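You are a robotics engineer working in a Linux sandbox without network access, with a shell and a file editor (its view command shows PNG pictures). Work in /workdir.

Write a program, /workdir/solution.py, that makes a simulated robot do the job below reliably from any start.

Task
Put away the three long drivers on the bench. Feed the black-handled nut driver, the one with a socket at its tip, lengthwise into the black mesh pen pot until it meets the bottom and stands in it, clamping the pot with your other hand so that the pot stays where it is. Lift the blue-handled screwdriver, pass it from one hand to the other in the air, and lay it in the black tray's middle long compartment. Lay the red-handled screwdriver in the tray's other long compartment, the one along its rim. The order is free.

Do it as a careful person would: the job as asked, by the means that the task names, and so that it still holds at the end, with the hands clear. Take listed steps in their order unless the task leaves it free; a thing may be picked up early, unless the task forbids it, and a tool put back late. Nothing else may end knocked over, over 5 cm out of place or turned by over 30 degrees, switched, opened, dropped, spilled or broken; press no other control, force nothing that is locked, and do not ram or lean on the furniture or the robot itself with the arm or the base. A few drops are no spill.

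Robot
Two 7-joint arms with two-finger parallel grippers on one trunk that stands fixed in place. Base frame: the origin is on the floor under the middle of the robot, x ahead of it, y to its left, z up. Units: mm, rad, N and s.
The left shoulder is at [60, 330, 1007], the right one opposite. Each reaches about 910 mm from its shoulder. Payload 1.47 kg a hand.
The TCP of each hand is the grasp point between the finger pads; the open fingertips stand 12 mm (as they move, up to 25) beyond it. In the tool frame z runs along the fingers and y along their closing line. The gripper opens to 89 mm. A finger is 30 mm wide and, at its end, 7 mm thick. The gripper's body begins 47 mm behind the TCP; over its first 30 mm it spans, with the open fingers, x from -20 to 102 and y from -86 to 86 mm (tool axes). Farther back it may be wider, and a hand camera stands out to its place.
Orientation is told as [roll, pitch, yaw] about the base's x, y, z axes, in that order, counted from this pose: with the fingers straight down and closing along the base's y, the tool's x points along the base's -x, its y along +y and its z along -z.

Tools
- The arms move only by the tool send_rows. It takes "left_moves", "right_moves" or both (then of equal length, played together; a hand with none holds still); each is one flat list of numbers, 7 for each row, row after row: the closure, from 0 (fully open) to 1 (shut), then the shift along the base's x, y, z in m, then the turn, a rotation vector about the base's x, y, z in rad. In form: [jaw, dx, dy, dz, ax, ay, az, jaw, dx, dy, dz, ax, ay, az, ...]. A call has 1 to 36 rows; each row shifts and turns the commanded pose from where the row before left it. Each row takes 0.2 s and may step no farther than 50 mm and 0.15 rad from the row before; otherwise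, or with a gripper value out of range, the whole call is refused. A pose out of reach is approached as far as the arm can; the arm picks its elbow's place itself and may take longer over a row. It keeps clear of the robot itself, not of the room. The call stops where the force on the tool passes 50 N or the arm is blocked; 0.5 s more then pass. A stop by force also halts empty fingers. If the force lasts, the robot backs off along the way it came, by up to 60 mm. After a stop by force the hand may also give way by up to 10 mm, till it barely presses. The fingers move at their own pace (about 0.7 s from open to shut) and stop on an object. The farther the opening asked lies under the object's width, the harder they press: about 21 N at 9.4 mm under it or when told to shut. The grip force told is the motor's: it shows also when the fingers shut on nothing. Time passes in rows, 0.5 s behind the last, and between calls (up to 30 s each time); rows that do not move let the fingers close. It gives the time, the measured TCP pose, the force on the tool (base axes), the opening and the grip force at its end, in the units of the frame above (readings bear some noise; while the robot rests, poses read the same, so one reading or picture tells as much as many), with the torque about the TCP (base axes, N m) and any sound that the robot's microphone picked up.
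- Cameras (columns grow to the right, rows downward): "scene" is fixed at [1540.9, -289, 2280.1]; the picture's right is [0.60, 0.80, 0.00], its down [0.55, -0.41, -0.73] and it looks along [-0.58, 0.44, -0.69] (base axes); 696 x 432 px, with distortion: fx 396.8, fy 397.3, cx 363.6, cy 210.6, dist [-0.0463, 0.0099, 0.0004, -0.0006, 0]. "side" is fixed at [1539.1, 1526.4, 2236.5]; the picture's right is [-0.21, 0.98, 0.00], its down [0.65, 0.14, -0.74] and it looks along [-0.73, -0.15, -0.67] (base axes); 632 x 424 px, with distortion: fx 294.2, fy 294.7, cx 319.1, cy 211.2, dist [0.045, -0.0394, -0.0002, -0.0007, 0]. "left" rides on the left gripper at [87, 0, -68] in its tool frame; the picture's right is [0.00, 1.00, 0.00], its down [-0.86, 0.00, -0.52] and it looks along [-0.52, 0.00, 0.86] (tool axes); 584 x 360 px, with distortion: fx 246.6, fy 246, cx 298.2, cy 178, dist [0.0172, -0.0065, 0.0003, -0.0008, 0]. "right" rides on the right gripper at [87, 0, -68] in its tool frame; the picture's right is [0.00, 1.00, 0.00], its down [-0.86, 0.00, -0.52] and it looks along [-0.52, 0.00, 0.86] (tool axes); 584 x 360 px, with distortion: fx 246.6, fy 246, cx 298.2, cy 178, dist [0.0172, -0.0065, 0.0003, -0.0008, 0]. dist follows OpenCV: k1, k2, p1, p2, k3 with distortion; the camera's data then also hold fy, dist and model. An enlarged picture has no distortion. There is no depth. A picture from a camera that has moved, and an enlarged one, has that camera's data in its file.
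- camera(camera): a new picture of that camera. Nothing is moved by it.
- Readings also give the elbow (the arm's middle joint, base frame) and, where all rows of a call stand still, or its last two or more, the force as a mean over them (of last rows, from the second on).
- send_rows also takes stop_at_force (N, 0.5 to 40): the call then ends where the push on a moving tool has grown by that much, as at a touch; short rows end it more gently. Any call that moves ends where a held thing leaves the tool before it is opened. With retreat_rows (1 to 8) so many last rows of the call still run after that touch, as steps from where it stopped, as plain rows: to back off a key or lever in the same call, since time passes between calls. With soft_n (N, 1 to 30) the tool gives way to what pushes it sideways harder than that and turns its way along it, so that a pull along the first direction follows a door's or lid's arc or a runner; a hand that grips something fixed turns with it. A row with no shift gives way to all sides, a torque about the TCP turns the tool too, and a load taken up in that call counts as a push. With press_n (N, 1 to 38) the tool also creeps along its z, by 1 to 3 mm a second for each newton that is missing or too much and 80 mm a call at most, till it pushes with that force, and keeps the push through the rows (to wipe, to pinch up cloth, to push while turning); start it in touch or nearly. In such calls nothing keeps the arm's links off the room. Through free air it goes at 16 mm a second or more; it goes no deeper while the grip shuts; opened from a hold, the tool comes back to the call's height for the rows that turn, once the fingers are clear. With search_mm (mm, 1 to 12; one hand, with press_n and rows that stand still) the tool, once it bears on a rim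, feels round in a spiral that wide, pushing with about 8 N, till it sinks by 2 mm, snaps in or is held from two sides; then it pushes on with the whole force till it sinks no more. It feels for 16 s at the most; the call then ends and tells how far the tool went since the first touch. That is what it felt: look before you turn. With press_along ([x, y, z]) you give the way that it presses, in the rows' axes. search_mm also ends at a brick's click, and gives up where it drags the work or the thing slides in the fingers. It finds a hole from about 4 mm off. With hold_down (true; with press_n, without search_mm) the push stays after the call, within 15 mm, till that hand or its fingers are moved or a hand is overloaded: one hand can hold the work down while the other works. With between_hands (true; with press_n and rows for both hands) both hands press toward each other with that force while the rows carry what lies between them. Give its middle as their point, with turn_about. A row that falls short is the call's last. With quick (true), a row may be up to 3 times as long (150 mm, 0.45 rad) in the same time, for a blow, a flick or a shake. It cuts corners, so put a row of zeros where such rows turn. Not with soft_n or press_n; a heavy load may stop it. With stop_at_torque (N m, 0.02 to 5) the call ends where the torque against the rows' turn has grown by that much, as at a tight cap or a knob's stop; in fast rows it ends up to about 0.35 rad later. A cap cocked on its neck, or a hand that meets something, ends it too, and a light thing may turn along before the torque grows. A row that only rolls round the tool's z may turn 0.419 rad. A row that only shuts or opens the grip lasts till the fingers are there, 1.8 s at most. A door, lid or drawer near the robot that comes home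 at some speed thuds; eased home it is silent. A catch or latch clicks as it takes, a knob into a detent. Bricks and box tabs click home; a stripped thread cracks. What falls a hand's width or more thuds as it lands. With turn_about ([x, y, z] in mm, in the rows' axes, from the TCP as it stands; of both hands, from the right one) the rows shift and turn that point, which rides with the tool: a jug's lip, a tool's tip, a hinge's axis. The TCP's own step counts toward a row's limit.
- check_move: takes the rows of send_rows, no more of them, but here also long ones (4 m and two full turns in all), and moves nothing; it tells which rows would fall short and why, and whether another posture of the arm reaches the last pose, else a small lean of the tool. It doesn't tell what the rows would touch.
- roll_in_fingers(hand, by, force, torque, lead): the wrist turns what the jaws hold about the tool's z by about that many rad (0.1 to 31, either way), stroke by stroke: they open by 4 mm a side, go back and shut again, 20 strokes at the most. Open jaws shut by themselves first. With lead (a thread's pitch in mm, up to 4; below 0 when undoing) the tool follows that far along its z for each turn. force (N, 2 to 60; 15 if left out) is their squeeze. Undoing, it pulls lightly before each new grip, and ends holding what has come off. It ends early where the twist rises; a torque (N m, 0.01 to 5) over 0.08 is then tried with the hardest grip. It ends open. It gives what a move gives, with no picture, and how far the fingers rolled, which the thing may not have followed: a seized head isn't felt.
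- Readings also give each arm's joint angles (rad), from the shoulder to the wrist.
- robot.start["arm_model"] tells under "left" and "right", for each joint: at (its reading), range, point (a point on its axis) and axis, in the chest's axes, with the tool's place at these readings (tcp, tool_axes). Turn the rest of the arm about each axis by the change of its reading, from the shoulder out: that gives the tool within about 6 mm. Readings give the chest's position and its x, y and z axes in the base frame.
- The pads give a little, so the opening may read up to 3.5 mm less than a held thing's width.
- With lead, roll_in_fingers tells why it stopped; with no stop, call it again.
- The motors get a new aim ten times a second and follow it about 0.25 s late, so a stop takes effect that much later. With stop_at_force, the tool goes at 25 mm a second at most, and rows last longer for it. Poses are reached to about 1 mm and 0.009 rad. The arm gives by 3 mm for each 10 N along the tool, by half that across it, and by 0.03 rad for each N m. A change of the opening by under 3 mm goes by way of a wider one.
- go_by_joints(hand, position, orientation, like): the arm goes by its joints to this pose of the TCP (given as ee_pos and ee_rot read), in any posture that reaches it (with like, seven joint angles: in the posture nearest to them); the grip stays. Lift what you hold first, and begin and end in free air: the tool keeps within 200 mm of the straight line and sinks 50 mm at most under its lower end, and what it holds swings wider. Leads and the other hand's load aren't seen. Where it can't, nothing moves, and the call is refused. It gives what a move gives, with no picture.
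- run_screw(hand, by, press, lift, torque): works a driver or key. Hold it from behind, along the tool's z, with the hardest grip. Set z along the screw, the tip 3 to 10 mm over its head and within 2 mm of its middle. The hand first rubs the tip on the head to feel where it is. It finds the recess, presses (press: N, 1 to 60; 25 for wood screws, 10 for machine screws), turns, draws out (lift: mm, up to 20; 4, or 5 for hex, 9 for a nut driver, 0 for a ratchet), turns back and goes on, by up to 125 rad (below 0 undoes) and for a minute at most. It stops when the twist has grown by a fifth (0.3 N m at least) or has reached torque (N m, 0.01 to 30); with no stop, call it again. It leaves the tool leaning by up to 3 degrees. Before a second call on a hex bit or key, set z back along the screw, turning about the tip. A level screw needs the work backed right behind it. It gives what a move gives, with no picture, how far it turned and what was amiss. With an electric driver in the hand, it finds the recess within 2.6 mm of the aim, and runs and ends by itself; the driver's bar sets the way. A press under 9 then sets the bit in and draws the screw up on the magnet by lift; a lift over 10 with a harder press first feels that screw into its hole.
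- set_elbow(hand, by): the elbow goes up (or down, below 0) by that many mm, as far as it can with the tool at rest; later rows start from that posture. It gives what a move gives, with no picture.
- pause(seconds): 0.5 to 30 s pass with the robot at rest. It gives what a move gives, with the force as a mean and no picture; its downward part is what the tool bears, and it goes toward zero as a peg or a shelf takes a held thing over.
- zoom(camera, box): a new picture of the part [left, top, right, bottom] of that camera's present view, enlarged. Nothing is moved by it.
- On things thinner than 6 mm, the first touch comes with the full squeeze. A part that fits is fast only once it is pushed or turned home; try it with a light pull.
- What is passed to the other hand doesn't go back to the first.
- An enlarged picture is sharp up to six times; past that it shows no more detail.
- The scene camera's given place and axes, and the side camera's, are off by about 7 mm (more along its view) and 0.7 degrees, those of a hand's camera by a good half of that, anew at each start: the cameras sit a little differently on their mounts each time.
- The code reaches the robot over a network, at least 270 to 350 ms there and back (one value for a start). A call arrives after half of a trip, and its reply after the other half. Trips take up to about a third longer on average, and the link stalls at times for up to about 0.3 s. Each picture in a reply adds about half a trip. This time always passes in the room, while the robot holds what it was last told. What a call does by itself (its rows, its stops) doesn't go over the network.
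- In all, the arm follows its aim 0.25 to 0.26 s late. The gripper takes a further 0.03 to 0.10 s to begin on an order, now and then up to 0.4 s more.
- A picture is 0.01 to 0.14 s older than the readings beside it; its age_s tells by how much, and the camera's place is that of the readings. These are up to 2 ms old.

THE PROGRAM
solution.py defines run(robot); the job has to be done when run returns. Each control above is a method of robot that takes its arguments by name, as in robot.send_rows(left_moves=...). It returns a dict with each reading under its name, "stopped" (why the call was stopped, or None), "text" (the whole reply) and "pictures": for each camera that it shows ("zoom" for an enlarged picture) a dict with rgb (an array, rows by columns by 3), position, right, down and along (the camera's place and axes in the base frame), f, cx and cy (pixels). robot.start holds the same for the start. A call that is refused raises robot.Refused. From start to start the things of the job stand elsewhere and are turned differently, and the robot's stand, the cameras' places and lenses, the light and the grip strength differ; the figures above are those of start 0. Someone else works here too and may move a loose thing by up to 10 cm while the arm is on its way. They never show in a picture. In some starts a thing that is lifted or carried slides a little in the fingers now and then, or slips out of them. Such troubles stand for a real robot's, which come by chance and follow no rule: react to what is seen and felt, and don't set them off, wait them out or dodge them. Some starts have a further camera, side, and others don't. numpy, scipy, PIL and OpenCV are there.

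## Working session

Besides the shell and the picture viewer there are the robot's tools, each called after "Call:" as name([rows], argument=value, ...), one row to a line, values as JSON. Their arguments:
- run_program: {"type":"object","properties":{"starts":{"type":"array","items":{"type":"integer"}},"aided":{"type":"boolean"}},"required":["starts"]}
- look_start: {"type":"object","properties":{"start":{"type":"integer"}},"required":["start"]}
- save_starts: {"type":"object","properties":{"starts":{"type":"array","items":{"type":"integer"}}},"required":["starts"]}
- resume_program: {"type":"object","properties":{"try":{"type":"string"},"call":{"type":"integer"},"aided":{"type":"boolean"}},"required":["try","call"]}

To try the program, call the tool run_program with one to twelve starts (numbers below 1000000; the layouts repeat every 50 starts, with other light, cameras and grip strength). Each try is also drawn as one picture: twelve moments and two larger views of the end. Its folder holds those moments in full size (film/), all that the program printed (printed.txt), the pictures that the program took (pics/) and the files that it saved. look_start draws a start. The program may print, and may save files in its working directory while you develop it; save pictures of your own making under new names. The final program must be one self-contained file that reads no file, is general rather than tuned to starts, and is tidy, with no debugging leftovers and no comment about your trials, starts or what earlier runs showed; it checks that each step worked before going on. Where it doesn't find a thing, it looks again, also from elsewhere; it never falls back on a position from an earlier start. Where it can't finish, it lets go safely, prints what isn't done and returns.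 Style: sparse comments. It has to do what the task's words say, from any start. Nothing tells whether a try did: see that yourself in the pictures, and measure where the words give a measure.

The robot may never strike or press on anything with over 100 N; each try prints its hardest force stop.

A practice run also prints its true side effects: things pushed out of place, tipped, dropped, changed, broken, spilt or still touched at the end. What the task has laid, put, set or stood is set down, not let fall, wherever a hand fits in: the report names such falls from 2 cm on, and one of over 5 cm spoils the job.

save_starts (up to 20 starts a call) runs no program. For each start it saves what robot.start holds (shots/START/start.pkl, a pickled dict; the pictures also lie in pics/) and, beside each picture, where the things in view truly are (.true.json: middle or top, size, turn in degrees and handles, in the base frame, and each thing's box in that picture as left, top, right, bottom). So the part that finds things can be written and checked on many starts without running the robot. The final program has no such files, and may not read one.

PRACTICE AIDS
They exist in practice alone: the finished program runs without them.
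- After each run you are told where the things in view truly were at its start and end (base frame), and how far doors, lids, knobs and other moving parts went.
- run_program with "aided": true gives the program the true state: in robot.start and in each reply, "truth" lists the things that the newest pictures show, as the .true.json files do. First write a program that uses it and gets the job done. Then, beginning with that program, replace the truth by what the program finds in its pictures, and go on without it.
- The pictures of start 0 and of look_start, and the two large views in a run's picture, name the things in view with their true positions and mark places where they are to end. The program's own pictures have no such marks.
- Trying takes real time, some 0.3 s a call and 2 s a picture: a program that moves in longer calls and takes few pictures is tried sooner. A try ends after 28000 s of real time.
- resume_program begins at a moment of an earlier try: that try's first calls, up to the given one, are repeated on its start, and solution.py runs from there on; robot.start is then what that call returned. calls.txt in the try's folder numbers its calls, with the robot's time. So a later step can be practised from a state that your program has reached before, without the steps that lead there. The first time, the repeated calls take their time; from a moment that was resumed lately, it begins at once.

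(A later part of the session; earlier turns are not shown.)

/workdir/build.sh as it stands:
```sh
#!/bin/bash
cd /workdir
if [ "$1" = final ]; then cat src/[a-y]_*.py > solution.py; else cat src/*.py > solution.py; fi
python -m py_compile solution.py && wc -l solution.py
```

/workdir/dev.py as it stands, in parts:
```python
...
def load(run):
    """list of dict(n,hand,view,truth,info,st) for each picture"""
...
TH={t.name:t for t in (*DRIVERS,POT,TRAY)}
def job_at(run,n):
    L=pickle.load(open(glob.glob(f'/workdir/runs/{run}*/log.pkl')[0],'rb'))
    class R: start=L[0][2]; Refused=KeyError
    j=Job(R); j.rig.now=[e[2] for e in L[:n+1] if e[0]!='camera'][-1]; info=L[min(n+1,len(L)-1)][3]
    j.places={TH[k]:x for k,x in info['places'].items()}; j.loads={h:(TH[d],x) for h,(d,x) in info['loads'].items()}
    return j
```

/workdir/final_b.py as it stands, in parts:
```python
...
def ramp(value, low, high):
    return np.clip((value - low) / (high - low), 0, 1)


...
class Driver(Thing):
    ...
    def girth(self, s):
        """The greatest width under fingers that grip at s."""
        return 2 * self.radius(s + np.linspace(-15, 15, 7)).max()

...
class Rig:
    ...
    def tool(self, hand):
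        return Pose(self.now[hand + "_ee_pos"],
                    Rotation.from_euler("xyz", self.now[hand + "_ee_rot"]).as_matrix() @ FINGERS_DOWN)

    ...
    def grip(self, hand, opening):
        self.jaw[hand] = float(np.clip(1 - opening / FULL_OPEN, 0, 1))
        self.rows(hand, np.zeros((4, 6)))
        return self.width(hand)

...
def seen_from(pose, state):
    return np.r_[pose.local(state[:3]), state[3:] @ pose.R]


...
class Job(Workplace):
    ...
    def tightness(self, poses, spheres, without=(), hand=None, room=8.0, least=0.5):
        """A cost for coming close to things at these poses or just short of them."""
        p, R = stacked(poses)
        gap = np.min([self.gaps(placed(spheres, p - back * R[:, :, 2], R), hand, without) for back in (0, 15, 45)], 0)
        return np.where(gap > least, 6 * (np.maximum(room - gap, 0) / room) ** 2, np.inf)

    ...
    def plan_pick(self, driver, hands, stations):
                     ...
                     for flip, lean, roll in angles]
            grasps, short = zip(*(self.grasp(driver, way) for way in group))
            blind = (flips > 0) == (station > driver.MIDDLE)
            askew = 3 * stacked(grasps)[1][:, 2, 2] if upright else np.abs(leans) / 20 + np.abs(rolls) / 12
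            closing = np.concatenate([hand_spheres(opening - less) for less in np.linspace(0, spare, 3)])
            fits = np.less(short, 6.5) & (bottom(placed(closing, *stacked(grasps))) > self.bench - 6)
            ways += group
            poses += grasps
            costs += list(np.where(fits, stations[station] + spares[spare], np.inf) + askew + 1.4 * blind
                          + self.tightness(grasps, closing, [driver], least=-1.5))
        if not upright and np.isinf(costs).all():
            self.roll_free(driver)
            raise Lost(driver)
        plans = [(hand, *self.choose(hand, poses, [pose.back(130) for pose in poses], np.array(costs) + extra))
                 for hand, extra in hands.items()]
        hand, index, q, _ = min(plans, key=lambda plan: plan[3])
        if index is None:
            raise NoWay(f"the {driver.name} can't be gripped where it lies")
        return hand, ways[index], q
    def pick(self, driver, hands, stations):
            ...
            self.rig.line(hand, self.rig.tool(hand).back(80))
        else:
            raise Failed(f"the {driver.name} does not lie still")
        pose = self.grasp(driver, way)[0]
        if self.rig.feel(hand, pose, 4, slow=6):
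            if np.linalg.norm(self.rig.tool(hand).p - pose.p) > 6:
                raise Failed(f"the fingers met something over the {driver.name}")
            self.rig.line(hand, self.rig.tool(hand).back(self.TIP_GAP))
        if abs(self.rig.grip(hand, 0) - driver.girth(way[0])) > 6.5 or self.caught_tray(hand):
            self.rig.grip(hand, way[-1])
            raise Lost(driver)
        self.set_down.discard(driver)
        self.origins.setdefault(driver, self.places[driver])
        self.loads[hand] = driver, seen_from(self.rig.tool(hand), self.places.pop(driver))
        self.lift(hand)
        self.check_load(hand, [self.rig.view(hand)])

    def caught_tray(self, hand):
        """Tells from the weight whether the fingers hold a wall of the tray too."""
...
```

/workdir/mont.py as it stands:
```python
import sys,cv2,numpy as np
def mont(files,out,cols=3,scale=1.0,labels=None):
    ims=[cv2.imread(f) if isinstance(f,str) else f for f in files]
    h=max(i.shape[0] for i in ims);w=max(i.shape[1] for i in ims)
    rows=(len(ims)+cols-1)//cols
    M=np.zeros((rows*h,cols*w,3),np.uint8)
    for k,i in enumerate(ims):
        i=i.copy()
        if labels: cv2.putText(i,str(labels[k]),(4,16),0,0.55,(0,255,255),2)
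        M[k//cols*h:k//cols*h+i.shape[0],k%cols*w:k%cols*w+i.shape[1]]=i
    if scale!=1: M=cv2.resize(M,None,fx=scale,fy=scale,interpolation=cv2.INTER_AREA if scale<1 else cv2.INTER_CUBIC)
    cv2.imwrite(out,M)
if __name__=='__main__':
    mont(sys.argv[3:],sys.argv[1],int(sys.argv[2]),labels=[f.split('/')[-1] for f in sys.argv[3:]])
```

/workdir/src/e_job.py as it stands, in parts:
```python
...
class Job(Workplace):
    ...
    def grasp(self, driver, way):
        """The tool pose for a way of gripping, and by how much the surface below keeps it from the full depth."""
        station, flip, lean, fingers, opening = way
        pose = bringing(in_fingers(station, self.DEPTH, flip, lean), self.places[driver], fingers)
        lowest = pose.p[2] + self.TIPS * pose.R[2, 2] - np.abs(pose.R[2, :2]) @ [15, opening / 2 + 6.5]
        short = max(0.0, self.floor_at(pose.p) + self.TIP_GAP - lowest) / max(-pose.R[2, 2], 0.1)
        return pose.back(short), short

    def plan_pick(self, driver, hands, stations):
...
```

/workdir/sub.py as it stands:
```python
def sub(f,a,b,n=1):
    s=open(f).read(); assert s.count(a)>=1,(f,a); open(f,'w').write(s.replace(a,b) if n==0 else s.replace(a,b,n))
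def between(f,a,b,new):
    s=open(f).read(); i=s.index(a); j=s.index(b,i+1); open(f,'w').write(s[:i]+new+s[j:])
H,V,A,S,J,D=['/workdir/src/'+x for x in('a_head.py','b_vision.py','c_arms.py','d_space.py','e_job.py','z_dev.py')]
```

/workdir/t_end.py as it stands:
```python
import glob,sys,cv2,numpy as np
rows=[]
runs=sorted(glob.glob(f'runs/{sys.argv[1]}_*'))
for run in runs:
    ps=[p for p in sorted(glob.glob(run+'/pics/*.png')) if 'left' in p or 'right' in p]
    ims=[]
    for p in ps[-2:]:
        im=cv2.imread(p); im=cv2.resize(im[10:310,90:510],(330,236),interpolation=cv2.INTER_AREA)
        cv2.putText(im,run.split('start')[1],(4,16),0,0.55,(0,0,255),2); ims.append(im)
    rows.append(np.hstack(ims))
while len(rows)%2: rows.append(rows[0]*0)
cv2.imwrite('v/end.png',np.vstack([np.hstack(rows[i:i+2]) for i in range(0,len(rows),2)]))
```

```bash
cd /workdir && python - <<'E'
from sub import *
sub(J,"""        if abs(self.rig.grip(hand, 0) - driver.girth(way[0])) > 6.5 or self.caught_tray(hand):
""","""        held = seen_from(self.rig.tool(hand), self.places[driver])
        if abs(self.rig.grip(hand, 0) - driver.girth(way[0])) > 6.5 or self.caught_tray(hand):
""")
sub(J,"""        self.origins.setdefault(driver, self.places[driver])
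        self.loads[hand] = driver, seen_from(self.rig.tool(hand), self.places.pop(driver))
""","""        self.origins.setdefault(driver, self.places.pop(driver))
        self.loads[hand] = driver, held
""")
sub(J,"""            costs += list(np.where(fits, stations[station] + spares[spare], np.inf) + askew + 1.4 * blind
                          + self.tightness(grasps, closing, [driver], least=-1.5))
""","""            costs += list(np.where(fits, stations[station] + spares[spare], np.inf) + askew + 1.4 * blind
                          + 2 * ramp(np.array(short), 2.5, 6.5) + self.tightness(grasps, closing, [driver], least=-1.5))
""")
E
awk 'length>120{print FILENAME": "FNR}' src/[a-y]_*.py; ./build.sh
```

```text
1694 solution.py
```

Call:
run_program(starts=[1079,1054,1078,1062], aided=true)

```text
start 1079: the program ran to its end; ended at 264 s after 114 calls; force stops 0; side effects: none; picture: runs/037_start1079/film.png
truly, at the start (base frame, mm): pen pot middle [419.0, -123.0, 799.0], turned -99.0 degrees; nut driver middle [522.0, 194.0, 765.0], turned -79.0 degrees; instrument stand middle [24.0, 2170.0, 1025.0], turned 0.0 degrees; flat screwdriver middle [450.0, 220.0, 765.0], turned 90.0 degrees; tool tray top [450.0, -316.0, 754.0], turned 0.0 degrees; cross screwdriver middle [364.0, 237.0, 765.0], turned 67.0 degrees; tool tray top [450.0, -243.0, 754.0], turned 0.0 degrees; block battery middle [610.0, 75.0, 774.0], turned 30.0 degrees; red test prod middle [642.0, 129.0, 756.0], turned 9.0 degrees; 10 ohm cement resistor middle [620.0, -40.0, 755.0], turned 65.0 degrees; tool tray middle [450.0, -320.0, 767.0], turned 0.0 degrees; insulating tape middle [675.0, 25.0, 759.0], turned 0.0 degrees; tall capacitor middle [608.0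, -110.0, 765.0], turned -90.0 degrees
truly, at the end (base frame, mm): pen pot middle [418.0, -123.0, 799.0], turned -98.0 degrees; nut driver middle [421.0, -83.0, 867.0], turned -77.0 degrees; instrument stand middle [24.0, 2170.0, 1025.0], turned 0.0 degrees; flat screwdriver middle [452.0, -318.0, 762.0], turned -179.0 degrees; tool tray top [450.0, -318.0, 754.0], turned 0.0 degrees; cross screwdriver middle [449.0, -246.0, 769.0], turned -178.0 degrees; tool tray top [450.0, -245.0, 754.0], turned 0.0 degrees; tool tray middle [450.0, -321.0, 767.0], turned 0.0 degrees; aa battery middle [611.0, 384.0, 757.0], turned 40.0 degrees; sponge middle [660.0, -530.0, 766.0]; spare rectifier board middle [650.0, -428.0, 770.0], turned 12.0 degrees; worn eraser middle [649.0, -350.0, 755.0], turned 40.0 degrees; pliers middle [710.0, 447.0, 758.0], turned -8.0 degrees; wide capacitor middle [630.0, -290.0, 763.0], turned -10.0 degrees; aa battery middle [671.0, 356.0, 757.0], turned -20.0 degrees
truly, parts that move: green multimeter dial turns from -90 (shut) to 90 (open) degrees: -90 at the start, -90 to -90 on the way, -90 at the end

start 1054: the program ran to its end; ended at 331 s after 159 calls; force stops 0; side effects: none; picture: runs/037_start1054/film.png
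truly, at the start (base frame, mm): pen pot middle [521.0, -28.0, 799.0], turned 71.0 degrees; nut driver middle [580.0, 220.0, 765.0], turned 90.0 degrees; instrument stand middle [74.0, 2170.0, 1025.0], turned 0.0 degrees; flat screwdriver middle [445.0, 360.0, 765.0], turned -155.0 degrees; tool tray top [500.0, -316.0, 754.0], turned 0.0 degrees; cross screwdriver middle [398.0, 99.0, 765.0], turned 81.0 degrees; tool tray top [500.0, -243.0, 754.0], turned 0.0 degrees; tool tray middle [500.0, -320.0, 767.0], turned 0.0 degrees
truly, at the end (base frame, mm): pen pot middle [520.0, -28.0, 799.0], turned 72.0 degrees; nut driver middle [520.0, 11.0, 867.0], turned -88.0 degrees; instrument stand middle [74.0, 2170.0, 1025.0], turned 0.0 degrees; flat screwdriver middle [499.0, -316.0, 761.0], turned 0.0 degrees; tool tray top [500.0, -317.0, 754.0], turned 0.0 degrees; cross screwdriver middle [498.0, -242.0, 769.0], turned 179.0 degrees; tool tray top [500.0, -244.0, 754.0], turned 0.0 degrees; tool tray middle [500.0, -320.0, 767.0], turned 0.0 degrees; aa battery middle [661.0, 384.0, 757.0], turned 40.0 degrees; spare rectifier board middle [700.0, -428.0, 770.0], turned 12.0 degrees; sponge middle [710.0, -530.0, 766.0]
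truly, parts that move: green multimeter dial turns from -90 (shut) to 90 (open) degrees: -90 at the start, -90 to -90 on the way, -90 at the end
Setback: the red screwdriver has slipped out of the right hand.
Setback: the blue screwdriver has slipped out of the left hand.
Setback: the blue screwdriver has slipped out of the right hand.

start 1078: the program ran to its end; ended at 281 s after 124 calls; force stops 0; side effects: none; picture: runs/037_start1078/film.png
truly, at the start (base frame, mm): pen pot middle [522.0, -66.0, 799.0], turned -177.0 degrees; nut driver middle [630.0, 220.0, 765.0], turned 90.0 degrees; instrument stand middle [124.0, 2170.0, 1025.0], turned 0.0 degrees; flat screwdriver middle [553.0, 265.0, 765.0], turned 93.0 degrees; tool tray top [550.0, -316.0, 754.0], turned 0.0 degrees; cross screwdriver middle [576.0, 54.0, 765.0], turned 174.0 degrees; tool tray top [550.0, -243.0, 754.0], turned 0.0 degrees; tool tray middle [550.0, -320.0, 767.0], turned 0.0 degrees
truly, at the end (base frame, mm): pen pot middle [523.0, -66.0, 799.0], turned -177.0 degrees; nut driver middle [522.0, -27.0, 851.0], turned -89.0 degrees; instrument stand middle [124.0, 2170.0, 1025.0], turned 0.0 degrees; flat screwdriver middle [547.0, -318.0, 761.0], turned -1.0 degrees; tool tray top [550.0, -318.0, 754.0], turned 0.0 degrees; cross screwdriver middle [549.0, -246.0, 769.0], turned -179.0 degrees; tool tray top [550.0, -245.0, 754.0], turned 0.0 degrees; tool tray middle [550.0, -321.0, 767.0], turned 0.0 degrees
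truly, parts that move: green multimeter dial turns from -90 (shut) to 90 (open) degrees: -90 at the start, -90 to -90 on the way, -90 at the end; top bench drawer slides from 0 (shut) to 360 (open) mm: 0 at the start, 0 to 0 on the way, 0 at the end
Setback: the blue screwdriver has slipped out of the left hand.

start 1062: the program ran to its end; ended at 241 s after 109 calls; force stops 0; side effects: none; picture: runs/037_start1062/film.png
truly, at the start (base frame, mm): pen pot middle [512.0, -90.0, 799.0], turned 10.0 degrees; nut driver middle [580.0, 170.0, 765.0], turned 90.0 degrees; instrument stand middle [74.0, 2120.0, 1025.0], turned 0.0 degrees; flat screwdriver middle [465.0, 385.0, 765.0], turned -152.0 degrees; tool tray top [500.0, -366.0, 754.0], turned 0.0 degrees; cross screwdriver middle [409.0, 114.0, 765.0], turned 88.0 degrees; tool tray top [500.0, -293.0, 754.0], turned 0.0 degrees; tool tray middle [500.0, -370.0, 767.0], turned 0.0 degrees
truly, at the end (base frame, mm): pen pot middle [511.0, -90.0, 799.0], turned 11.0 degrees; nut driver middle [511.0, -51.0, 868.0], turned -93.0 degrees; instrument stand middle [74.0, 2120.0, 1025.0], turned 0.0 degrees; flat screwdriver middle [499.0, -367.0, 761.0], turned -1.0 degrees; tool tray top [500.0, -368.0, 754.0], turned 0.0 degrees; cross screwdriver middle [498.0, -299.0, 769.0], turned -179.0 degrees; tool tray top [500.0, -295.0, 754.0], turned 0.0 degrees; tool tray middle [500.0, -372.0, 767.0], turned 0.0 degrees; spare rectifier board middle [700.0, -478.0, 770.0], turned 12.0 degrees; sponge middle [710.0, -580.0, 766.0]; aa battery middle [661.0, 334.0, 757.0], turned 40.0 degrees
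truly, parts that move: green multimeter dial turns from -90 (shut) to 90 (open) degrees: -90 at the start, -90 to -90 on the way, -90 at the end
```

```bash
cd /workdir && python t_repick.py 037 | cut -c1-150; cat > t_replan.py <<'E'
from dev import *
import os,collections
out=[]; bench=collections.Counter()
for run in sorted(sum([glob.glob(f'runs/{r}_*') for r in sys.argv[1:]],[])):
    if not os.path.exists(run+'/log.pkl'): continue
    name=os.path.basename(run); L=pickle.load(open(run+'/log.pkl','rb'))
    for n,(nm,k,r,info) in enumerate(L):
        if nm=='send_rows' and info['where'][-1:]==['pick'] and info['loads'] and not L[n-1][3]['loads']:
            (h,(d,x)),=info['loads'].items(); t=tool(L[n-1][2],h); tr=info['places'].get('tray')
            if tr is None or not (np.abs(t.p[:2]-tr[:2])<[150,120]).all(): continue
            j=job_at(name+'/../'+name,n-2); j.loads={}; j.roll_free=lambda d:None
            try:
                hand,way,q=j.plan_pick(TH[d],{h:0},{j.NECK:0,j.BARREL:1,j.MIDWAY:2,j.SHAFT:5})
                out.append(f'{way[0]:.0f}/{j.grasp(TH[d],way)[1]:.1f}')
            except Failed as e: out.append('x')
print(*out)
E
python t_replan.py 019 022 023 025 037; sed -i 's/+ 2 \* ramp(np.array(short)/+ 0 * ramp(np.array(short)/' src/e_job.py; python t_replan.py 019 022 023 025 037; sed -i 's/+ 0 \* ramp(np.array(short)/+ 2 * ramp(np.array(short)/' src/e_job.py; grep -n "ramp(np.array(short)" src/e_job.py
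```

```text
037 1054 red  dep 14.5 tilt 3 w 27.2 [(50, 27.2), (131, 27.2)] 12.6
037 1054 blue dep 15.1 tilt 3 w 28.1 [(51, 27.8), (50, 27.8), (132, 27.8)] 13.0
14 [(49, 14), (52, 7)]
89/3.9 89/0.7 33/5.9 89/2.1 89/2.1 89/0.5 124/6.1 124/4.7 124/3.1 89/1.2 89/5.1 89/4.5 89/4.5 124/4.9 124/0.0 89/3.0 89/3.2 89/3.0 124/3.3 89/6.1 89/5.1 124/4.9 124/6.4 124/5.4 89/3.3 89/2.8
89/3.9 89/3.5 33/5.9 89/4.9 89/4.9 89/0.5 124/6.1 124/6.2 124/3.1 89/4.0 89/5.1 89/4.5 124/6.4 124/6.5 89/6.5 89/5.7 89/3.2 89/5.7 124/5.5 89/6.1 89/5.1 124/4.9 124/6.4 124/5.4 89/6.0 89/5.6
116:                          + 2 * ramp(np.array(short), 2.5, 6.5) + self.tightness(grasps, closing, [driver], least=-1.5))
```

```bash
cd /workdir && ./build.sh final && cp solution.py final_c.py && md5sum solution.py && diff final_b.py solution.py; grep -cE "truth|pickle|_DROPS|DEV|open\(" solution.py
```

```text
1622 solution.py
baa208f5db916000e1f255102dc228e1  solution.py
1197c1197
<                           + self.tightness(grasps, closing, [driver], least=-1.5))
---
>                           + 2 * ramp(np.array(short), 2.5, 6.5) + self.tightness(grasps, closing, [driver], least=-1.5))
1229a1230
>         held = seen_from(self.rig.tool(hand), self.places[driver])
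1234,1235c1235,1236
<         self.origins.setdefault(driver, self.places[driver])
<         self.loads[hand] = driver, seen_from(self.rig.tool(hand), self.places.pop(driver))
---
>         self.origins.setdefault(driver, self.places.pop(driver))
>         self.loads[hand] = driver, held
0
```

Call:
run_program(starts=[1084,1085,1086,1087,1088,1089,1090,1091,1092,1093,1094,1095], aided=false)

```text
start 1084: the program ran to its end; ended at 311 s after 141 calls; force stops 0; side effects: none; picture: runs/038_start1084/film.png
truly, at the start (base frame, mm): pen pot middle [549.0, -171.0, 799.0], turned -53.0 degrees; nut driver middle [574.0, 148.0, 765.0], turned 101.0 degrees; instrument stand middle [74.0, 2120.0, 1025.0], turned 0.0 degrees; flat screwdriver middle [493.0, 129.0, 765.0], turned -88.0 degrees; tool tray top [500.0, -366.0, 754.0], turned 0.0 degrees; cross screwdriver middle [414.0, 87.0, 765.0], turned -75.0 degrees; tool tray top [500.0, -293.0, 754.0], turned 0.0 degrees; tool tray middle [500.0, -370.0, 767.0], turned 0.0 degrees
truly, at the end (base frame, mm): pen pot middle [551.0, -171.0, 799.0], turned -55.0 degrees; nut driver middle [551.0, -131.0, 867.0], turned -111.0 degrees; instrument stand middle [74.0, 2120.0, 1025.0], turned 0.0 degrees; flat screwdriver middle [499.0, -367.0, 761.0], turned -1.0 degrees; tool tray top [500.0, -366.0, 754.0], turned 0.0 degrees; cross screwdriver middle [498.0, -295.0, 769.0], turned 179.0 degrees; tool tray top [500.0, -293.0, 754.0], turned 0.0 degrees; tool tray middle [500.0, -370.0, 767.0], turned 0.0 degrees; spare rectifier board middle [700.0, -478.0, 770.0], turned 12.0 degrees; sponge middle [710.0, -580.0, 766.0]; aa battery middle [661.0, 334.0, 757.0], turned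 40.0 degrees; worn eraser middle [699.0, -400.0, 755.0], turned 40.0 degrees
truly, parts that move: green multimeter dial turns from -90 (shut) to 90 (open) degrees: -90 at the start, -90 to -90 on the way, -90 at the end
Setback: the blue screwdriver has slipped out of the right hand.
Setback: the nut driver has slipped out of the left hand.

start 1085: the program ran to its end; ended at 282 s after 125 calls; force stops 0; side effects: none; picture: runs/038_start1085/film.png
truly, at the start (base frame, mm): pen pot middle [567.0, -69.0, 799.0], turned 153.0 degrees; nut driver middle [491.0, 170.0, 765.0], turned -53.0 degrees; instrument stand middle [74.0, 2170.0, 1025.0], turned 0.0 degrees; flat screwdriver middle [470.0, 417.0, 765.0], turned 66.0 degrees; tool tray top [500.0, -316.0, 754.0], turned 0.0 degrees; cross screwdriver middle [460.0, -61.0, 765.0], turned 102.0 degrees; tool tray top [500.0, -243.0, 754.0], turned 0.0 degrees; tool tray middle [500.0, -320.0, 767.0], turned 0.0 degrees; block battery middle [660.0, 75.0, 774.0], turned 30.0 degrees; 10 ohm cement resistor middle [670.0, -40.0, 755.0], turned 65.0 degrees; tall capacitor middle [658.0, -110.0, 765.0], turned -90.0 degrees; red test prod middle [692.0, 129.0, 756.0], turned 9.0 degrees
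truly, at the end (base frame, mm): pen pot middle [568.0, -69.0, 799.0], turned 153.0 degrees; nut driver middle [566.0, -29.0, 868.0], turned -96.0 degrees; instrument stand middle [74.0, 2170.0, 1025.0], turned 0.0 degrees; flat screwdriver middle [499.0, -313.0, 761.0], turned 0.0 degrees; tool tray top [500.0, -315.0, 754.0], turned 0.0 degrees; cross screwdriver middle [499.0, -240.0, 769.0], turned -180.0 degrees; tool tray top [500.0, -242.0, 754.0], turned 0.0 degrees; tool tray middle [500.0, -319.0, 767.0], turned 0.0 degrees; aa battery middle [661.0, 384.0, 757.0], turned 40.0 degrees; spare rectifier board middle [700.0, -428.0, 770.0], turned 12.0 degrees; sponge middle [710.0, -530.0, 766.0]
truly, parts that move: green multimeter dial turns from -90 (shut) to 90 (open) degrees: -90 at the start, -90 to -90 on the way, -90 at the end
Setback: the blue screwdriver has slipped out of the left hand.

start 1086: the program ran to its end; ended at 261 s after 114 calls; force stops 0; side effects: none; picture: runs/038_start1086/film.png
truly, at the start (base frame, mm): pen pot middle [442.0, -53.0, 799.0], turned -154.0 degrees; nut driver middle [530.0, 270.0, 765.0], turned 90.0 degrees; instrument stand middle [24.0, 2220.0, 1025.0], turned 0.0 degrees; flat screwdriver middle [408.0, 377.0, 765.0], turned 130.0 degrees; tool tray top [450.0, -266.0, 754.0], turned 0.0 degrees; cross screwdriver middle [371.0, 163.0, 765.0], turned 119.0 degrees; tool tray top [450.0, -193.0, 754.0], turned 0.0 degrees; tool tray middle [450.0, -270.0, 767.0], turned 0.0 degrees; block battery middle [610.0, 125.0, 774.0], turned 30.0 degrees
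truly, at the end (base frame, mm): pen pot middle [439.0, -53.0, 799.0], turned -152.0 degrees; nut driver middle [447.0, -15.0, 868.0], turned -104.0 degrees; instrument stand middle [24.0, 2220.0, 1025.0], turned 0.0 degrees; flat screwdriver middle [451.0, -268.0, 761.0], turned 180.0 degrees; tool tray top [450.0, -266.0, 754.0], turned 0.0 degrees; cross screwdriver middle [450.0, -192.0, 769.0], turned -180.0 degrees; tool tray top [450.0, -193.0, 754.0], turned 0.0 degrees; aa battery middle [611.0, 434.0, 757.0], turned 40.0 degrees; tool tray middle [450.0, -270.0, 767.0], turned 0.0 degrees; sponge middle [660.0, -480.0, 766.0]; spare rectifier board middle [650.0, -378.0, 770.0], turned 12.0 degrees; aa battery middle [671.0, 406.0, 757.0], turned -20.0 degrees; pliers middle [710.0, 497.0, 758.0], turned -8.0 degrees; black test prod middle [642.0, 350.0, 756.0], turned -5.0 degrees
truly, parts that move: green multimeter dial turns from -90 (shut) to 90 (open) degrees: -90 at the start, -90 to -90 on the way, -90 at the end

start 1087: the program ran to its end; ended at 567 s after 241 calls; force stops 0; side effects: none; picture: runs/038_start1087/film.png
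truly, at the start (base frame, mm): pen pot middle [484.0, -112.0, 799.0], turned -152.0 degrees; nut driver middle [562.0, 148.0, 765.0], turned -87.0 degrees; instrument stand middle [74.0, 2170.0, 1025.0], turned 0.0 degrees; flat screwdriver middle [496.0, 335.0, 765.0], turned -167.0 degrees; tool tray top [500.0, -316.0, 754.0], turned 0.0 degrees; cross screwdriver middle [421.0, 165.0, 765.0], turned -106.0 degrees; tool tray top [500.0, -243.0, 754.0], turned 0.0 degrees; tool tray middle [500.0, -320.0, 767.0], turned 0.0 degrees
truly, at the end (base frame, mm): pen pot middle [485.0, -110.0, 799.0], turned -152.0 degrees; nut driver middle [482.0, -74.0, 868.0], turned -98.0 degrees; instrument stand middle [74.0, 2170.0, 1025.0], turned 0.0 degrees; flat screwdriver middle [499.0, -315.0, 761.0], turned 0.0 degrees; tool tray top [501.0, -316.0, 754.0], turned 0.0 degrees; cross screwdriver middle [496.0, -242.0, 769.0], turned -180.0 degrees; tool tray top [501.0, -243.0, 754.0], turned 0.0 degrees; tool tray middle [501.0, -320.0, 767.0], turned 0.0 degrees; aa battery middle [661.0, 384.0, 757.0], turned 40.0 degrees; spare rectifier board middle [700.0, -428.0, 770.0], turned 12.0 degrees; sponge middle [710.0, -530.0, 766.0]
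truly, parts that move: green multimeter dial turns from -90 (shut) to 90 (open) degrees: -90 at the start, -90 to -90 on the way, -90 at the end
Setback: the red screwdriver has slipped out of the right hand.
Setback: the red screwdriver has slipped out of the right hand.
Setback: the nut driver has slipped out of the left hand.
Setback: the nut driver has slipped out of the left hand.
Setback: the nut driver has slipped out of the left hand.

start 1088: the program ran to its end; ended at 254 s after 112 calls; force stops 0; side effects: none; picture: runs/038_start1088/film.png
truly, at the start (base frame, mm): pen pot middle [519.0, 28.0, 799.0], turned -12.0 degrees; nut driver middle [530.0, 220.0, 765.0], turned 90.0 degrees; instrument stand middle [24.0, 2170.0, 1025.0], turned 0.0 degrees; flat screwdriver middle [378.0, 397.0, 765.0], turned 47.0 degrees; tool tray top [450.0, -316.0, 754.0], turned 0.0 degrees; cross screwdriver middle [449.0, -65.0, 765.0], turned 9.0 degrees; tool tray top [450.0, -243.0, 754.0], turned 0.0 degrees; tool tray middle [450.0, -320.0, 767.0], turned 0.0 degrees; bolt middle [600.0, -240.0, 759.0], turned 96.0 degrees; bolt middle [615.0, -165.0, 759.0], turned 25.0 degrees; tall capacitor middle [608.0, -110.0, 765.0], turned -90.0 degrees; wide capacitor middle [630.0, -290.0, 763.0], turned -10.0 degrees; block battery middle [610.0, 75.0, 774.0], turned 30.0 degrees; worn eraser middle [649.0, -350.0, 755.0], turned 40.0 degrees; red test prod middle [642.0, 129.0, 756.0], turned 9.0 degrees; 10 ohm cement resistor middle [620.0, -40.0, 755.0], turned 65.0 degrees
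truly, at the end (base frame, mm): pen pot middle [518.0, 28.0, 799.0], turned -12.0 degrees; nut driver middle [520.0, 68.0, 867.0], turned -89.0 degrees; instrument stand middle [24.0, 2170.0, 1025.0], turned 0.0 degrees; flat screwdriver middle [452.0, -314.0, 762.0], turned -179.0 degrees; tool tray top [450.0, -316.0, 754.0], turned 0.0 degrees; cross screwdriver middle [450.0, -243.0, 769.0], turned 180.0 degrees; tool tray top [450.0, -243.0, 754.0], turned 0.0 degrees; tool tray middle [450.0, -320.0, 767.0], turned 0.0 degrees; aa battery middle [611.0, 384.0, 757.0], turned 40.0 degrees; sponge middle [660.0, -530.0, 766.0]; spare rectifier board middle [650.0, -428.0, 770.0], turned 12.0 degrees; worn eraser middle [649.0, -350.0, 755.0], turned 40.0 degrees; pliers middle [710.0, 447.0, 758.0], turned -8.0 degrees; aa battery middle [671.0, 356.0, 757.0], turned -20.0 degrees; wide capacitor middle [630.0, -290.0, 763.0], turned -10.0 degrees
truly, parts that move: green multimeter dial turns from -90 (shut) to 90 (open) degrees: -90 at the start, -90 to -90 on the way, -90 at the end

start 1089: the program ran to its end; ended at 334 s after 151 calls; force stops 0; side effects: none; picture: runs/038_start1089/film.png
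truly, at the start (base frame, mm): pen pot middle [536.0, -71.0, 799.0], turned 169.0 degrees; nut driver middle [530.0, 220.0, 765.0], turned 90.0 degrees; instrument stand middle [24.0, 2170.0, 1025.0], turned 0.0 degrees; flat screwdriver middle [350.0, 389.0, 765.0], turned -90.0 degrees; tool tray top [450.0, -316.0, 754.0], turned 0.0 degrees; cross screwdriver middle [387.0, 9.0, 765.0], turned -128.0 degrees; tool tray top [450.0, -243.0, 754.0], turned 0.0 degrees; block battery middle [610.0, 75.0, 774.0], turned 30.0 degrees; tool tray middle [450.0, -320.0, 767.0], turned 0.0 degrees; red test prod middle [642.0, 129.0, 756.0], turned 9.0 degrees; 10 ohm cement resistor middle [620.0, -40.0, 755.0], turned 65.0 degrees; tall capacitor middle [608.0, -110.0, 765.0], turned -90.0 degrees; insulating tape middle [675.0, 25.0, 759.0], turned 0.0 degrees
truly, at the end (base frame, mm): pen pot middle [536.0, -71.0, 799.0], turned 169.0 degrees; nut driver middle [535.0, -33.0, 868.0], turned -85.0 degrees; instrument stand middle [24.0, 2170.0, 1025.0], turned 0.0 degrees; flat screwdriver middle [446.0, -315.0, 764.0], turned 177.0 degrees; tool tray top [450.0, -319.0, 754.0], turned 0.0 degrees; cross screwdriver middle [448.0, -243.0, 769.0], turned 180.0 degrees; tool tray top [450.0, -246.0, 754.0], turned 0.0 degrees; tool tray middle [450.0, -323.0, 767.0], turned 0.0 degrees; aa battery middle [611.0, 384.0, 757.0], turned 40.0 degrees; sponge middle [660.0, -530.0, 766.0]; spare rectifier board middle [650.0, -428.0, 770.0], turned 12.0 degrees; worn eraser middle [649.0, -350.0, 755.0], turned 40.0 degrees; pliers middle [710.0, 447.0, 758.0], turned -8.0 degrees; aa battery middle [671.0, 356.0, 757.0], turned -20.0 degrees; wide capacitor middle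 [630.0, -290.0, 763.0], turned -10.0 degrees
truly, parts that move: green multimeter dial turns from -90 (shut) to 90 (open) degrees: -90 at the start, -90 to -90 on the way, -90 at the end
Setback: the red screwdriver has slipped out of the right hand.
Setback: the blue screwdriver has slipped out of the right hand.

start 1090: the program ran to its end; ended at 274 s after 126 calls; force stops 0; side effects: none; picture: runs/038_start1090/film.png
truly, at the start (base frame, mm): pen pot middle [606.0, 59.0, 799.0], turned -92.0 degrees; nut driver middle [630.0, 270.0, 765.0], turned 90.0 degrees; instrument stand middle [124.0, 2220.0, 1025.0], turned 0.0 degrees; flat screwdriver middle [523.0, 383.0, 765.0], turned -117.0 degrees; tool tray top [550.0, -266.0, 754.0], turned 0.0 degrees; cross screwdriver middle [499.0, 33.0, 765.0], turned 111.0 degrees; tool tray top [550.0, -193.0, 754.0], turned 0.0 degrees; tool tray middle [550.0, -270.0, 767.0], turned 0.0 degrees
truly, at the end (base frame, mm): pen pot middle [605.0, 59.0, 799.0], turned -92.0 degrees; nut driver middle [603.0, 95.0, 868.0], turned -68.0 degrees; instrument stand middle [124.0, 2220.0, 1025.0], turned 0.0 degrees; flat screwdriver middle [549.0, -263.0, 761.0], turned -1.0 degrees; tool tray top [550.0, -264.0, 754.0], turned 0.0 degrees; cross screwdriver middle [551.0, -187.0, 769.0], turned 1.0 degrees; tool tray top [550.0, -191.0, 754.0], turned 0.0 degrees; tool tray middle [550.0, -268.0, 767.0], turned 0.0 degrees
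truly, parts that move: green multimeter dial turns from -90 (shut) to 90 (open) degrees: -90 at the start, -90 to -90 on the way, -90 at the end
Setback: the nut driver has slipped out of the left hand.

start 1091: the program ran to its end; ended at 259 s after 112 calls; force stops 0; side effects: none; picture: runs/038_start1091/film.png
truly, at the start (base frame, mm): pen pot middle [507.0, -131.0, 799.0], turned -148.0 degrees; nut driver middle [457.0, 173.0, 765.0], turned -98.0 degrees; instrument stand middle [24.0, 2170.0, 1025.0], turned 0.0 degrees; flat screwdriver middle [395.0, 402.0, 765.0], turned 33.0 degrees; tool tray top [450.0, -316.0, 754.0], turned 0.0 degrees; cross screwdriver middle [380.0, 100.0, 765.0], turned 90.0 degrees; tool tray top [450.0, -243.0, 754.0], turned 0.0 degrees; tool tray middle [450.0, -320.0, 767.0], turned 0.0 degrees; bolt middle [600.0, -240.0, 759.0], turned 96.0 degrees; wide capacitor middle [630.0, -290.0, 763.0], turned -10.0 degrees; block battery middle [610.0, 75.0, 774.0], turned 30.0 degrees; spare rectifier board middle [650.0, -428.0, 770.0], turned 12.0 degrees; worn eraser middle [649.0, -350.0, 755.0], turned 40.0 degrees; bolt middle [615.0, -165.0, 759.0], turned 25.0 degrees; tall capacitor middle [608.0, -110.0, 765.0], turned -90.0 degrees; red test prod middle [642.0, 129.0, 756.0], turned 9.0 degrees
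truly, at the end (base frame, mm): pen pot middle [507.0, -131.0, 799.0], turned -148.0 degrees; nut driver middle [506.0, -91.0, 868.0], turned -85.0 degrees; instrument stand middle [24.0, 2170.0, 1025.0], turned 0.0 degrees; flat screwdriver middle [450.0, -316.0, 761.0], turned 179.0 degrees; tool tray top [450.0, -316.0, 754.0], turned 0.0 degrees; cross screwdriver middle [450.0, -243.0, 769.0], turned 180.0 degrees; tool tray top [450.0, -243.0, 754.0], turned 0.0 degrees; tool tray middle [450.0, -320.0, 767.0], turned 0.0 degrees; aa battery middle [611.0, 384.0, 757.0], turned 40.0 degrees; sponge middle [660.0, -530.0, 766.0]; spare rectifier board middle [650.0, -428.0, 770.0], turned 12.0 degrees; worn eraser middle [649.0, -350.0, 755.0], turned 40.0 degrees; pliers middle [710.0, 447.0, 758.0], turned -8.0 degrees; aa battery middle [671.0, 356.0, 757.0], turned -20.0 degrees; wide capacitor middle [630.0, -290.0, 763.0], turned -10.0 degrees
truly, parts that move: green multimeter dial turns from -90 (shut) to 90 (open) degrees: -90 at the start, -90 to -90 on the way, -90 at the end

start 1092: the program ran to its end; ended at 237 s after 109 calls; force stops 0; side effects: none; picture: runs/038_start1092/film.png
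truly, at the start (base frame, mm): pen pot middle [536.0, -18.0, 799.0], turned -73.0 degrees; nut driver middle [580.0, 270.0, 765.0], turned 90.0 degrees; instrument stand middle [74.0, 2220.0, 1025.0], turned 0.0 degrees; flat screwdriver middle [511.0, 358.0, 765.0], turned -97.0 degrees; tool tray top [500.0, -266.0, 754.0], turned 0.0 degrees; cross screwdriver middle [421.0, 111.0, 765.0], turned -79.0 degrees; tool tray top [500.0, -193.0, 754.0], turned 0.0 degrees; tool tray middle [500.0, -270.0, 767.0], turned 0.0 degrees
truly, at the end (base frame, mm): pen pot middle [536.0, -18.0, 799.0], turned -73.0 degrees; nut driver middle [545.0, 21.0, 868.0], turned -136.0 degrees; instrument stand middle [74.0, 2220.0, 1025.0], turned 0.0 degrees; flat screwdriver middle [499.0, -266.0, 761.0], turned 0.0 degrees; tool tray top [500.0, -266.0, 754.0], turned 0.0 degrees; cross screwdriver middle [497.0, -193.0, 769.0], turned -179.0 degrees; tool tray top [500.0, -193.0, 754.0], turned 0.0 degrees; tool tray middle [500.0, -270.0, 767.0], turned 0.0 degrees; aa battery middle [661.0, 434.0, 757.0], turned 40.0 degrees; sponge middle [710.0, -480.0, 766.0]; spare rectifier board middle [700.0, -378.0, 770.0], turned 12.0 degrees
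truly, parts that move: green multimeter dial turns from -90 (shut) to 90 (open) degrees: -90 at the start, -90 to -90 on the way, -90 at the end

start 1093: the program ran to its end; ended at 250 s after 128 calls; force stops 0; side effects: none; picture: runs/038_start1093/film.png
truly, at the start (base frame, mm): pen pot middle [426.0, -116.0, 799.0], turned -35.0 degrees; nut driver middle [580.0, 170.0, 765.0], turned 90.0 degrees; instrument stand middle [74.0, 2120.0, 1025.0], turned 0.0 degrees; flat screwdriver middle [486.0, 367.0, 765.0], turned 19.0 degrees; tool tray top [500.0, -366.0, 754.0], turned 0.0 degrees; cross screwdriver middle [442.0, 102.0, 765.0], turned 128.0 degrees; tool tray top [500.0, -293.0, 754.0], turned 0.0 degrees; tool tray middle [500.0, -370.0, 767.0], turned 0.0 degrees; block battery middle [660.0, 25.0, 774.0], turned 30.0 degrees; bolt middle [650.0, -290.0, 759.0], turned 96.0 degrees; tall capacitor middle [658.0, -160.0, 765.0], turned -90.0 degrees; bolt middle [665.0, -215.0, 759.0], turned 25.0 degrees
truly, at the end (base frame, mm): pen pot middle [427.0, -115.0, 799.0], turned -36.0 degrees; nut driver middle [430.0, -76.0, 868.0], turned -82.0 degrees; instrument stand middle [74.0, 2120.0, 1025.0], turned 0.0 degrees; flat screwdriver middle [500.0, -363.0, 769.0], turned 1.0 degrees; tool tray top [500.0, -366.0, 754.0], turned 0.0 degrees; cross screwdriver middle [499.0, -294.0, 769.0], turned -180.0 degrees; tool tray top [500.0, -293.0, 754.0], turned 0.0 degrees; tool tray middle [500.0, -370.0, 767.0], turned 0.0 degrees; spare rectifier board middle [700.0, -478.0, 770.0], turned 12.0 degrees; sponge middle [710.0, -580.0, 766.0]; aa battery middle [661.0, 334.0, 757.0], turned 40.0 degrees; worn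 eraser middle [699.0, -400.0, 755.0], turned 40.0 degrees
truly, parts that move: green multimeter dial turns from -90 (shut) to 90 (open) degrees: -90 at the start, -90 to -90 on the way, -90 at the end
Setback: the blue screwdriver has slipped out of the left hand.

start 1094: the program ran to its end; ended at 247 s after 111 calls; force stops 0; side effects: none; picture: runs/038_start1094/film.png
truly, at the start (base frame, mm): pen pot middle [518.0, -171.0, 799.0], turned -12.0 degrees; nut driver middle [580.0, 170.0, 765.0], turned 90.0 degrees; instrument stand middle [74.0, 2120.0, 1025.0], turned 0.0 degrees; flat screwdriver middle [432.0, 235.0, 765.0], turned 88.0 degrees; tool tray top [500.0, -366.0, 754.0], turned 0.0 degrees; cross screwdriver middle [409.0, -41.0, 765.0], turned -100.0 degrees; tool tray top [500.0, -293.0, 754.0], turned 0.0 degrees; tool tray middle [500.0, -370.0, 767.0], turned 0.0 degrees
truly, at the end (base frame, mm): pen pot middle [517.0, -171.0, 799.0], turned -12.0 degrees; nut driver middle [525.0, -130.0, 866.0], turned -105.0 degrees; instrument stand middle [74.0, 2120.0, 1025.0], turned 0.0 degrees; flat screwdriver middle [499.0, -366.0, 761.0], turned -1.0 degrees; tool tray top [500.0, -366.0, 754.0], turned 0.0 degrees; cross screwdriver middle [497.0, -292.0, 769.0], turned -179.0 degrees; tool tray top [500.0, -293.0, 754.0], turned 0.0 degrees; tool tray middle [500.0, -370.0, 767.0], turned 0.0 degrees; spare rectifier board middle [700.0, -478.0, 770.0], turned 12.0 degrees; sponge middle [710.0, -580.0, 766.0]; aa battery middle [661.0, 334.0, 757.0], turned 40.0 degrees
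truly, parts that move: green multimeter dial turns from -90 (shut) to 90 (open) degrees: -90 at the start, -90 to -90 on the way, -90 at the end

start 1095: the program ran to its end; ended at 1206 s after 345 calls; force stops 0; side effects: nut driver on the floor; picture: runs/038_start1095/film.png
truly, at the start (base frame, mm): pen pot middle [563.0, -188.0, 799.0], turned 88.0 degrees; nut driver middle [585.0, 119.0, 765.0], turned 94.0 degrees; instrument stand middle [74.0, 2120.0, 1025.0], turned 0.0 degrees; flat screwdriver middle [479.0, 115.0, 765.0], turned 83.0 degrees; tool tray top [500.0, -366.0, 754.0], turned 0.0 degrees; cross screwdriver middle [469.0, -127.0, 765.0], turned -78.0 degrees; tool tray top [500.0, -293.0, 754.0], turned 0.0 degrees; tool tray middle [500.0, -370.0, 767.0], turned 0.0 degrees; spare rectifier board middle [700.0, -478.0, 770.0], turned 12.0 degrees; bolt middle [650.0, -290.0, 759.0], turned 96.0 degrees; wide capacitor middle [680.0, -340.0, 763.0], turned -10.0 degrees; worn eraser middle [699.0, -400.0, 755.0], turned 40.0 degrees
truly, at the end (base frame, mm): pen pot middle [564.0, -189.0, 799.0], turned 87.0 degrees; nut driver middle [191.0, -182.0, 13.0], turned 64.0 degrees; instrument stand middle [74.0, 2120.0, 1025.0], turned 0.0 degrees; flat screwdriver middle [499.0, -357.0, 761.0], turned -1.0 degrees; tool tray top [501.0, -360.0, 754.0], turned -1.0 degrees; cross screwdriver middle [499.0, -286.0, 769.0], turned 179.0 degrees; tool tray top [502.0, -287.0, 754.0], turned -1.0 degrees; tool tray middle [501.0, -364.0, 767.0], turned -1.0 degrees; spare rectifier board middle [700.0, -478.0, 770.0], turned 12.0 degrees; sponge middle [710.0, -580.0, 766.0]; aa battery middle [661.0,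 334.0, 757.0], turned 40.0 degrees; worn eraser middle [699.0, -400.0, 755.0], turned 40.0 degrees
truly, parts that move: green multimeter dial turns from -90 (shut) to 90 (open) degrees: -90 at the start, -90 to -90 on the way, -90 at the end
Setback: the red screwdriver has slipped out of the right hand.
Setback: the red screwdriver has slipped out of the right hand.
Setback: the red screwdriver did not come to rest on the tray's floor.
Setback: the red screwdriver did not come to rest on the tray's floor.
Setback: the nut driver has slipped out of the left hand.
Setback: the nut driver was not found.
Setback: the nut driver was not found.
Setback: the nut driver was not found.
Setback: the nut driver is not where it was.
Setback: the nut driver is not where it was.
Setback: the nut driver was not found.
Not done: the nut driver has not been set down in its place.
```

```bash
cd /workdir && md5sum solution.py final_c.py && python t_end.py 038 && ls runs | tail -15 && ls runs/038_start1095
```

```text
baa208f5db916000e1f255102dc228e1  solution.py
baa208f5db916000e1f255102dc228e1  final_c.py
037_start1062
037_start1078
037_start1079
038_start1084
038_start1085
038_start1086
038_start1087
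038_start1088
038_start1089
038_start1090
038_start1091
038_start1092
038_start1093
038_start1094
038_start1095
calls.txt
film
film.png
pics
printed.txt
solution.py
```

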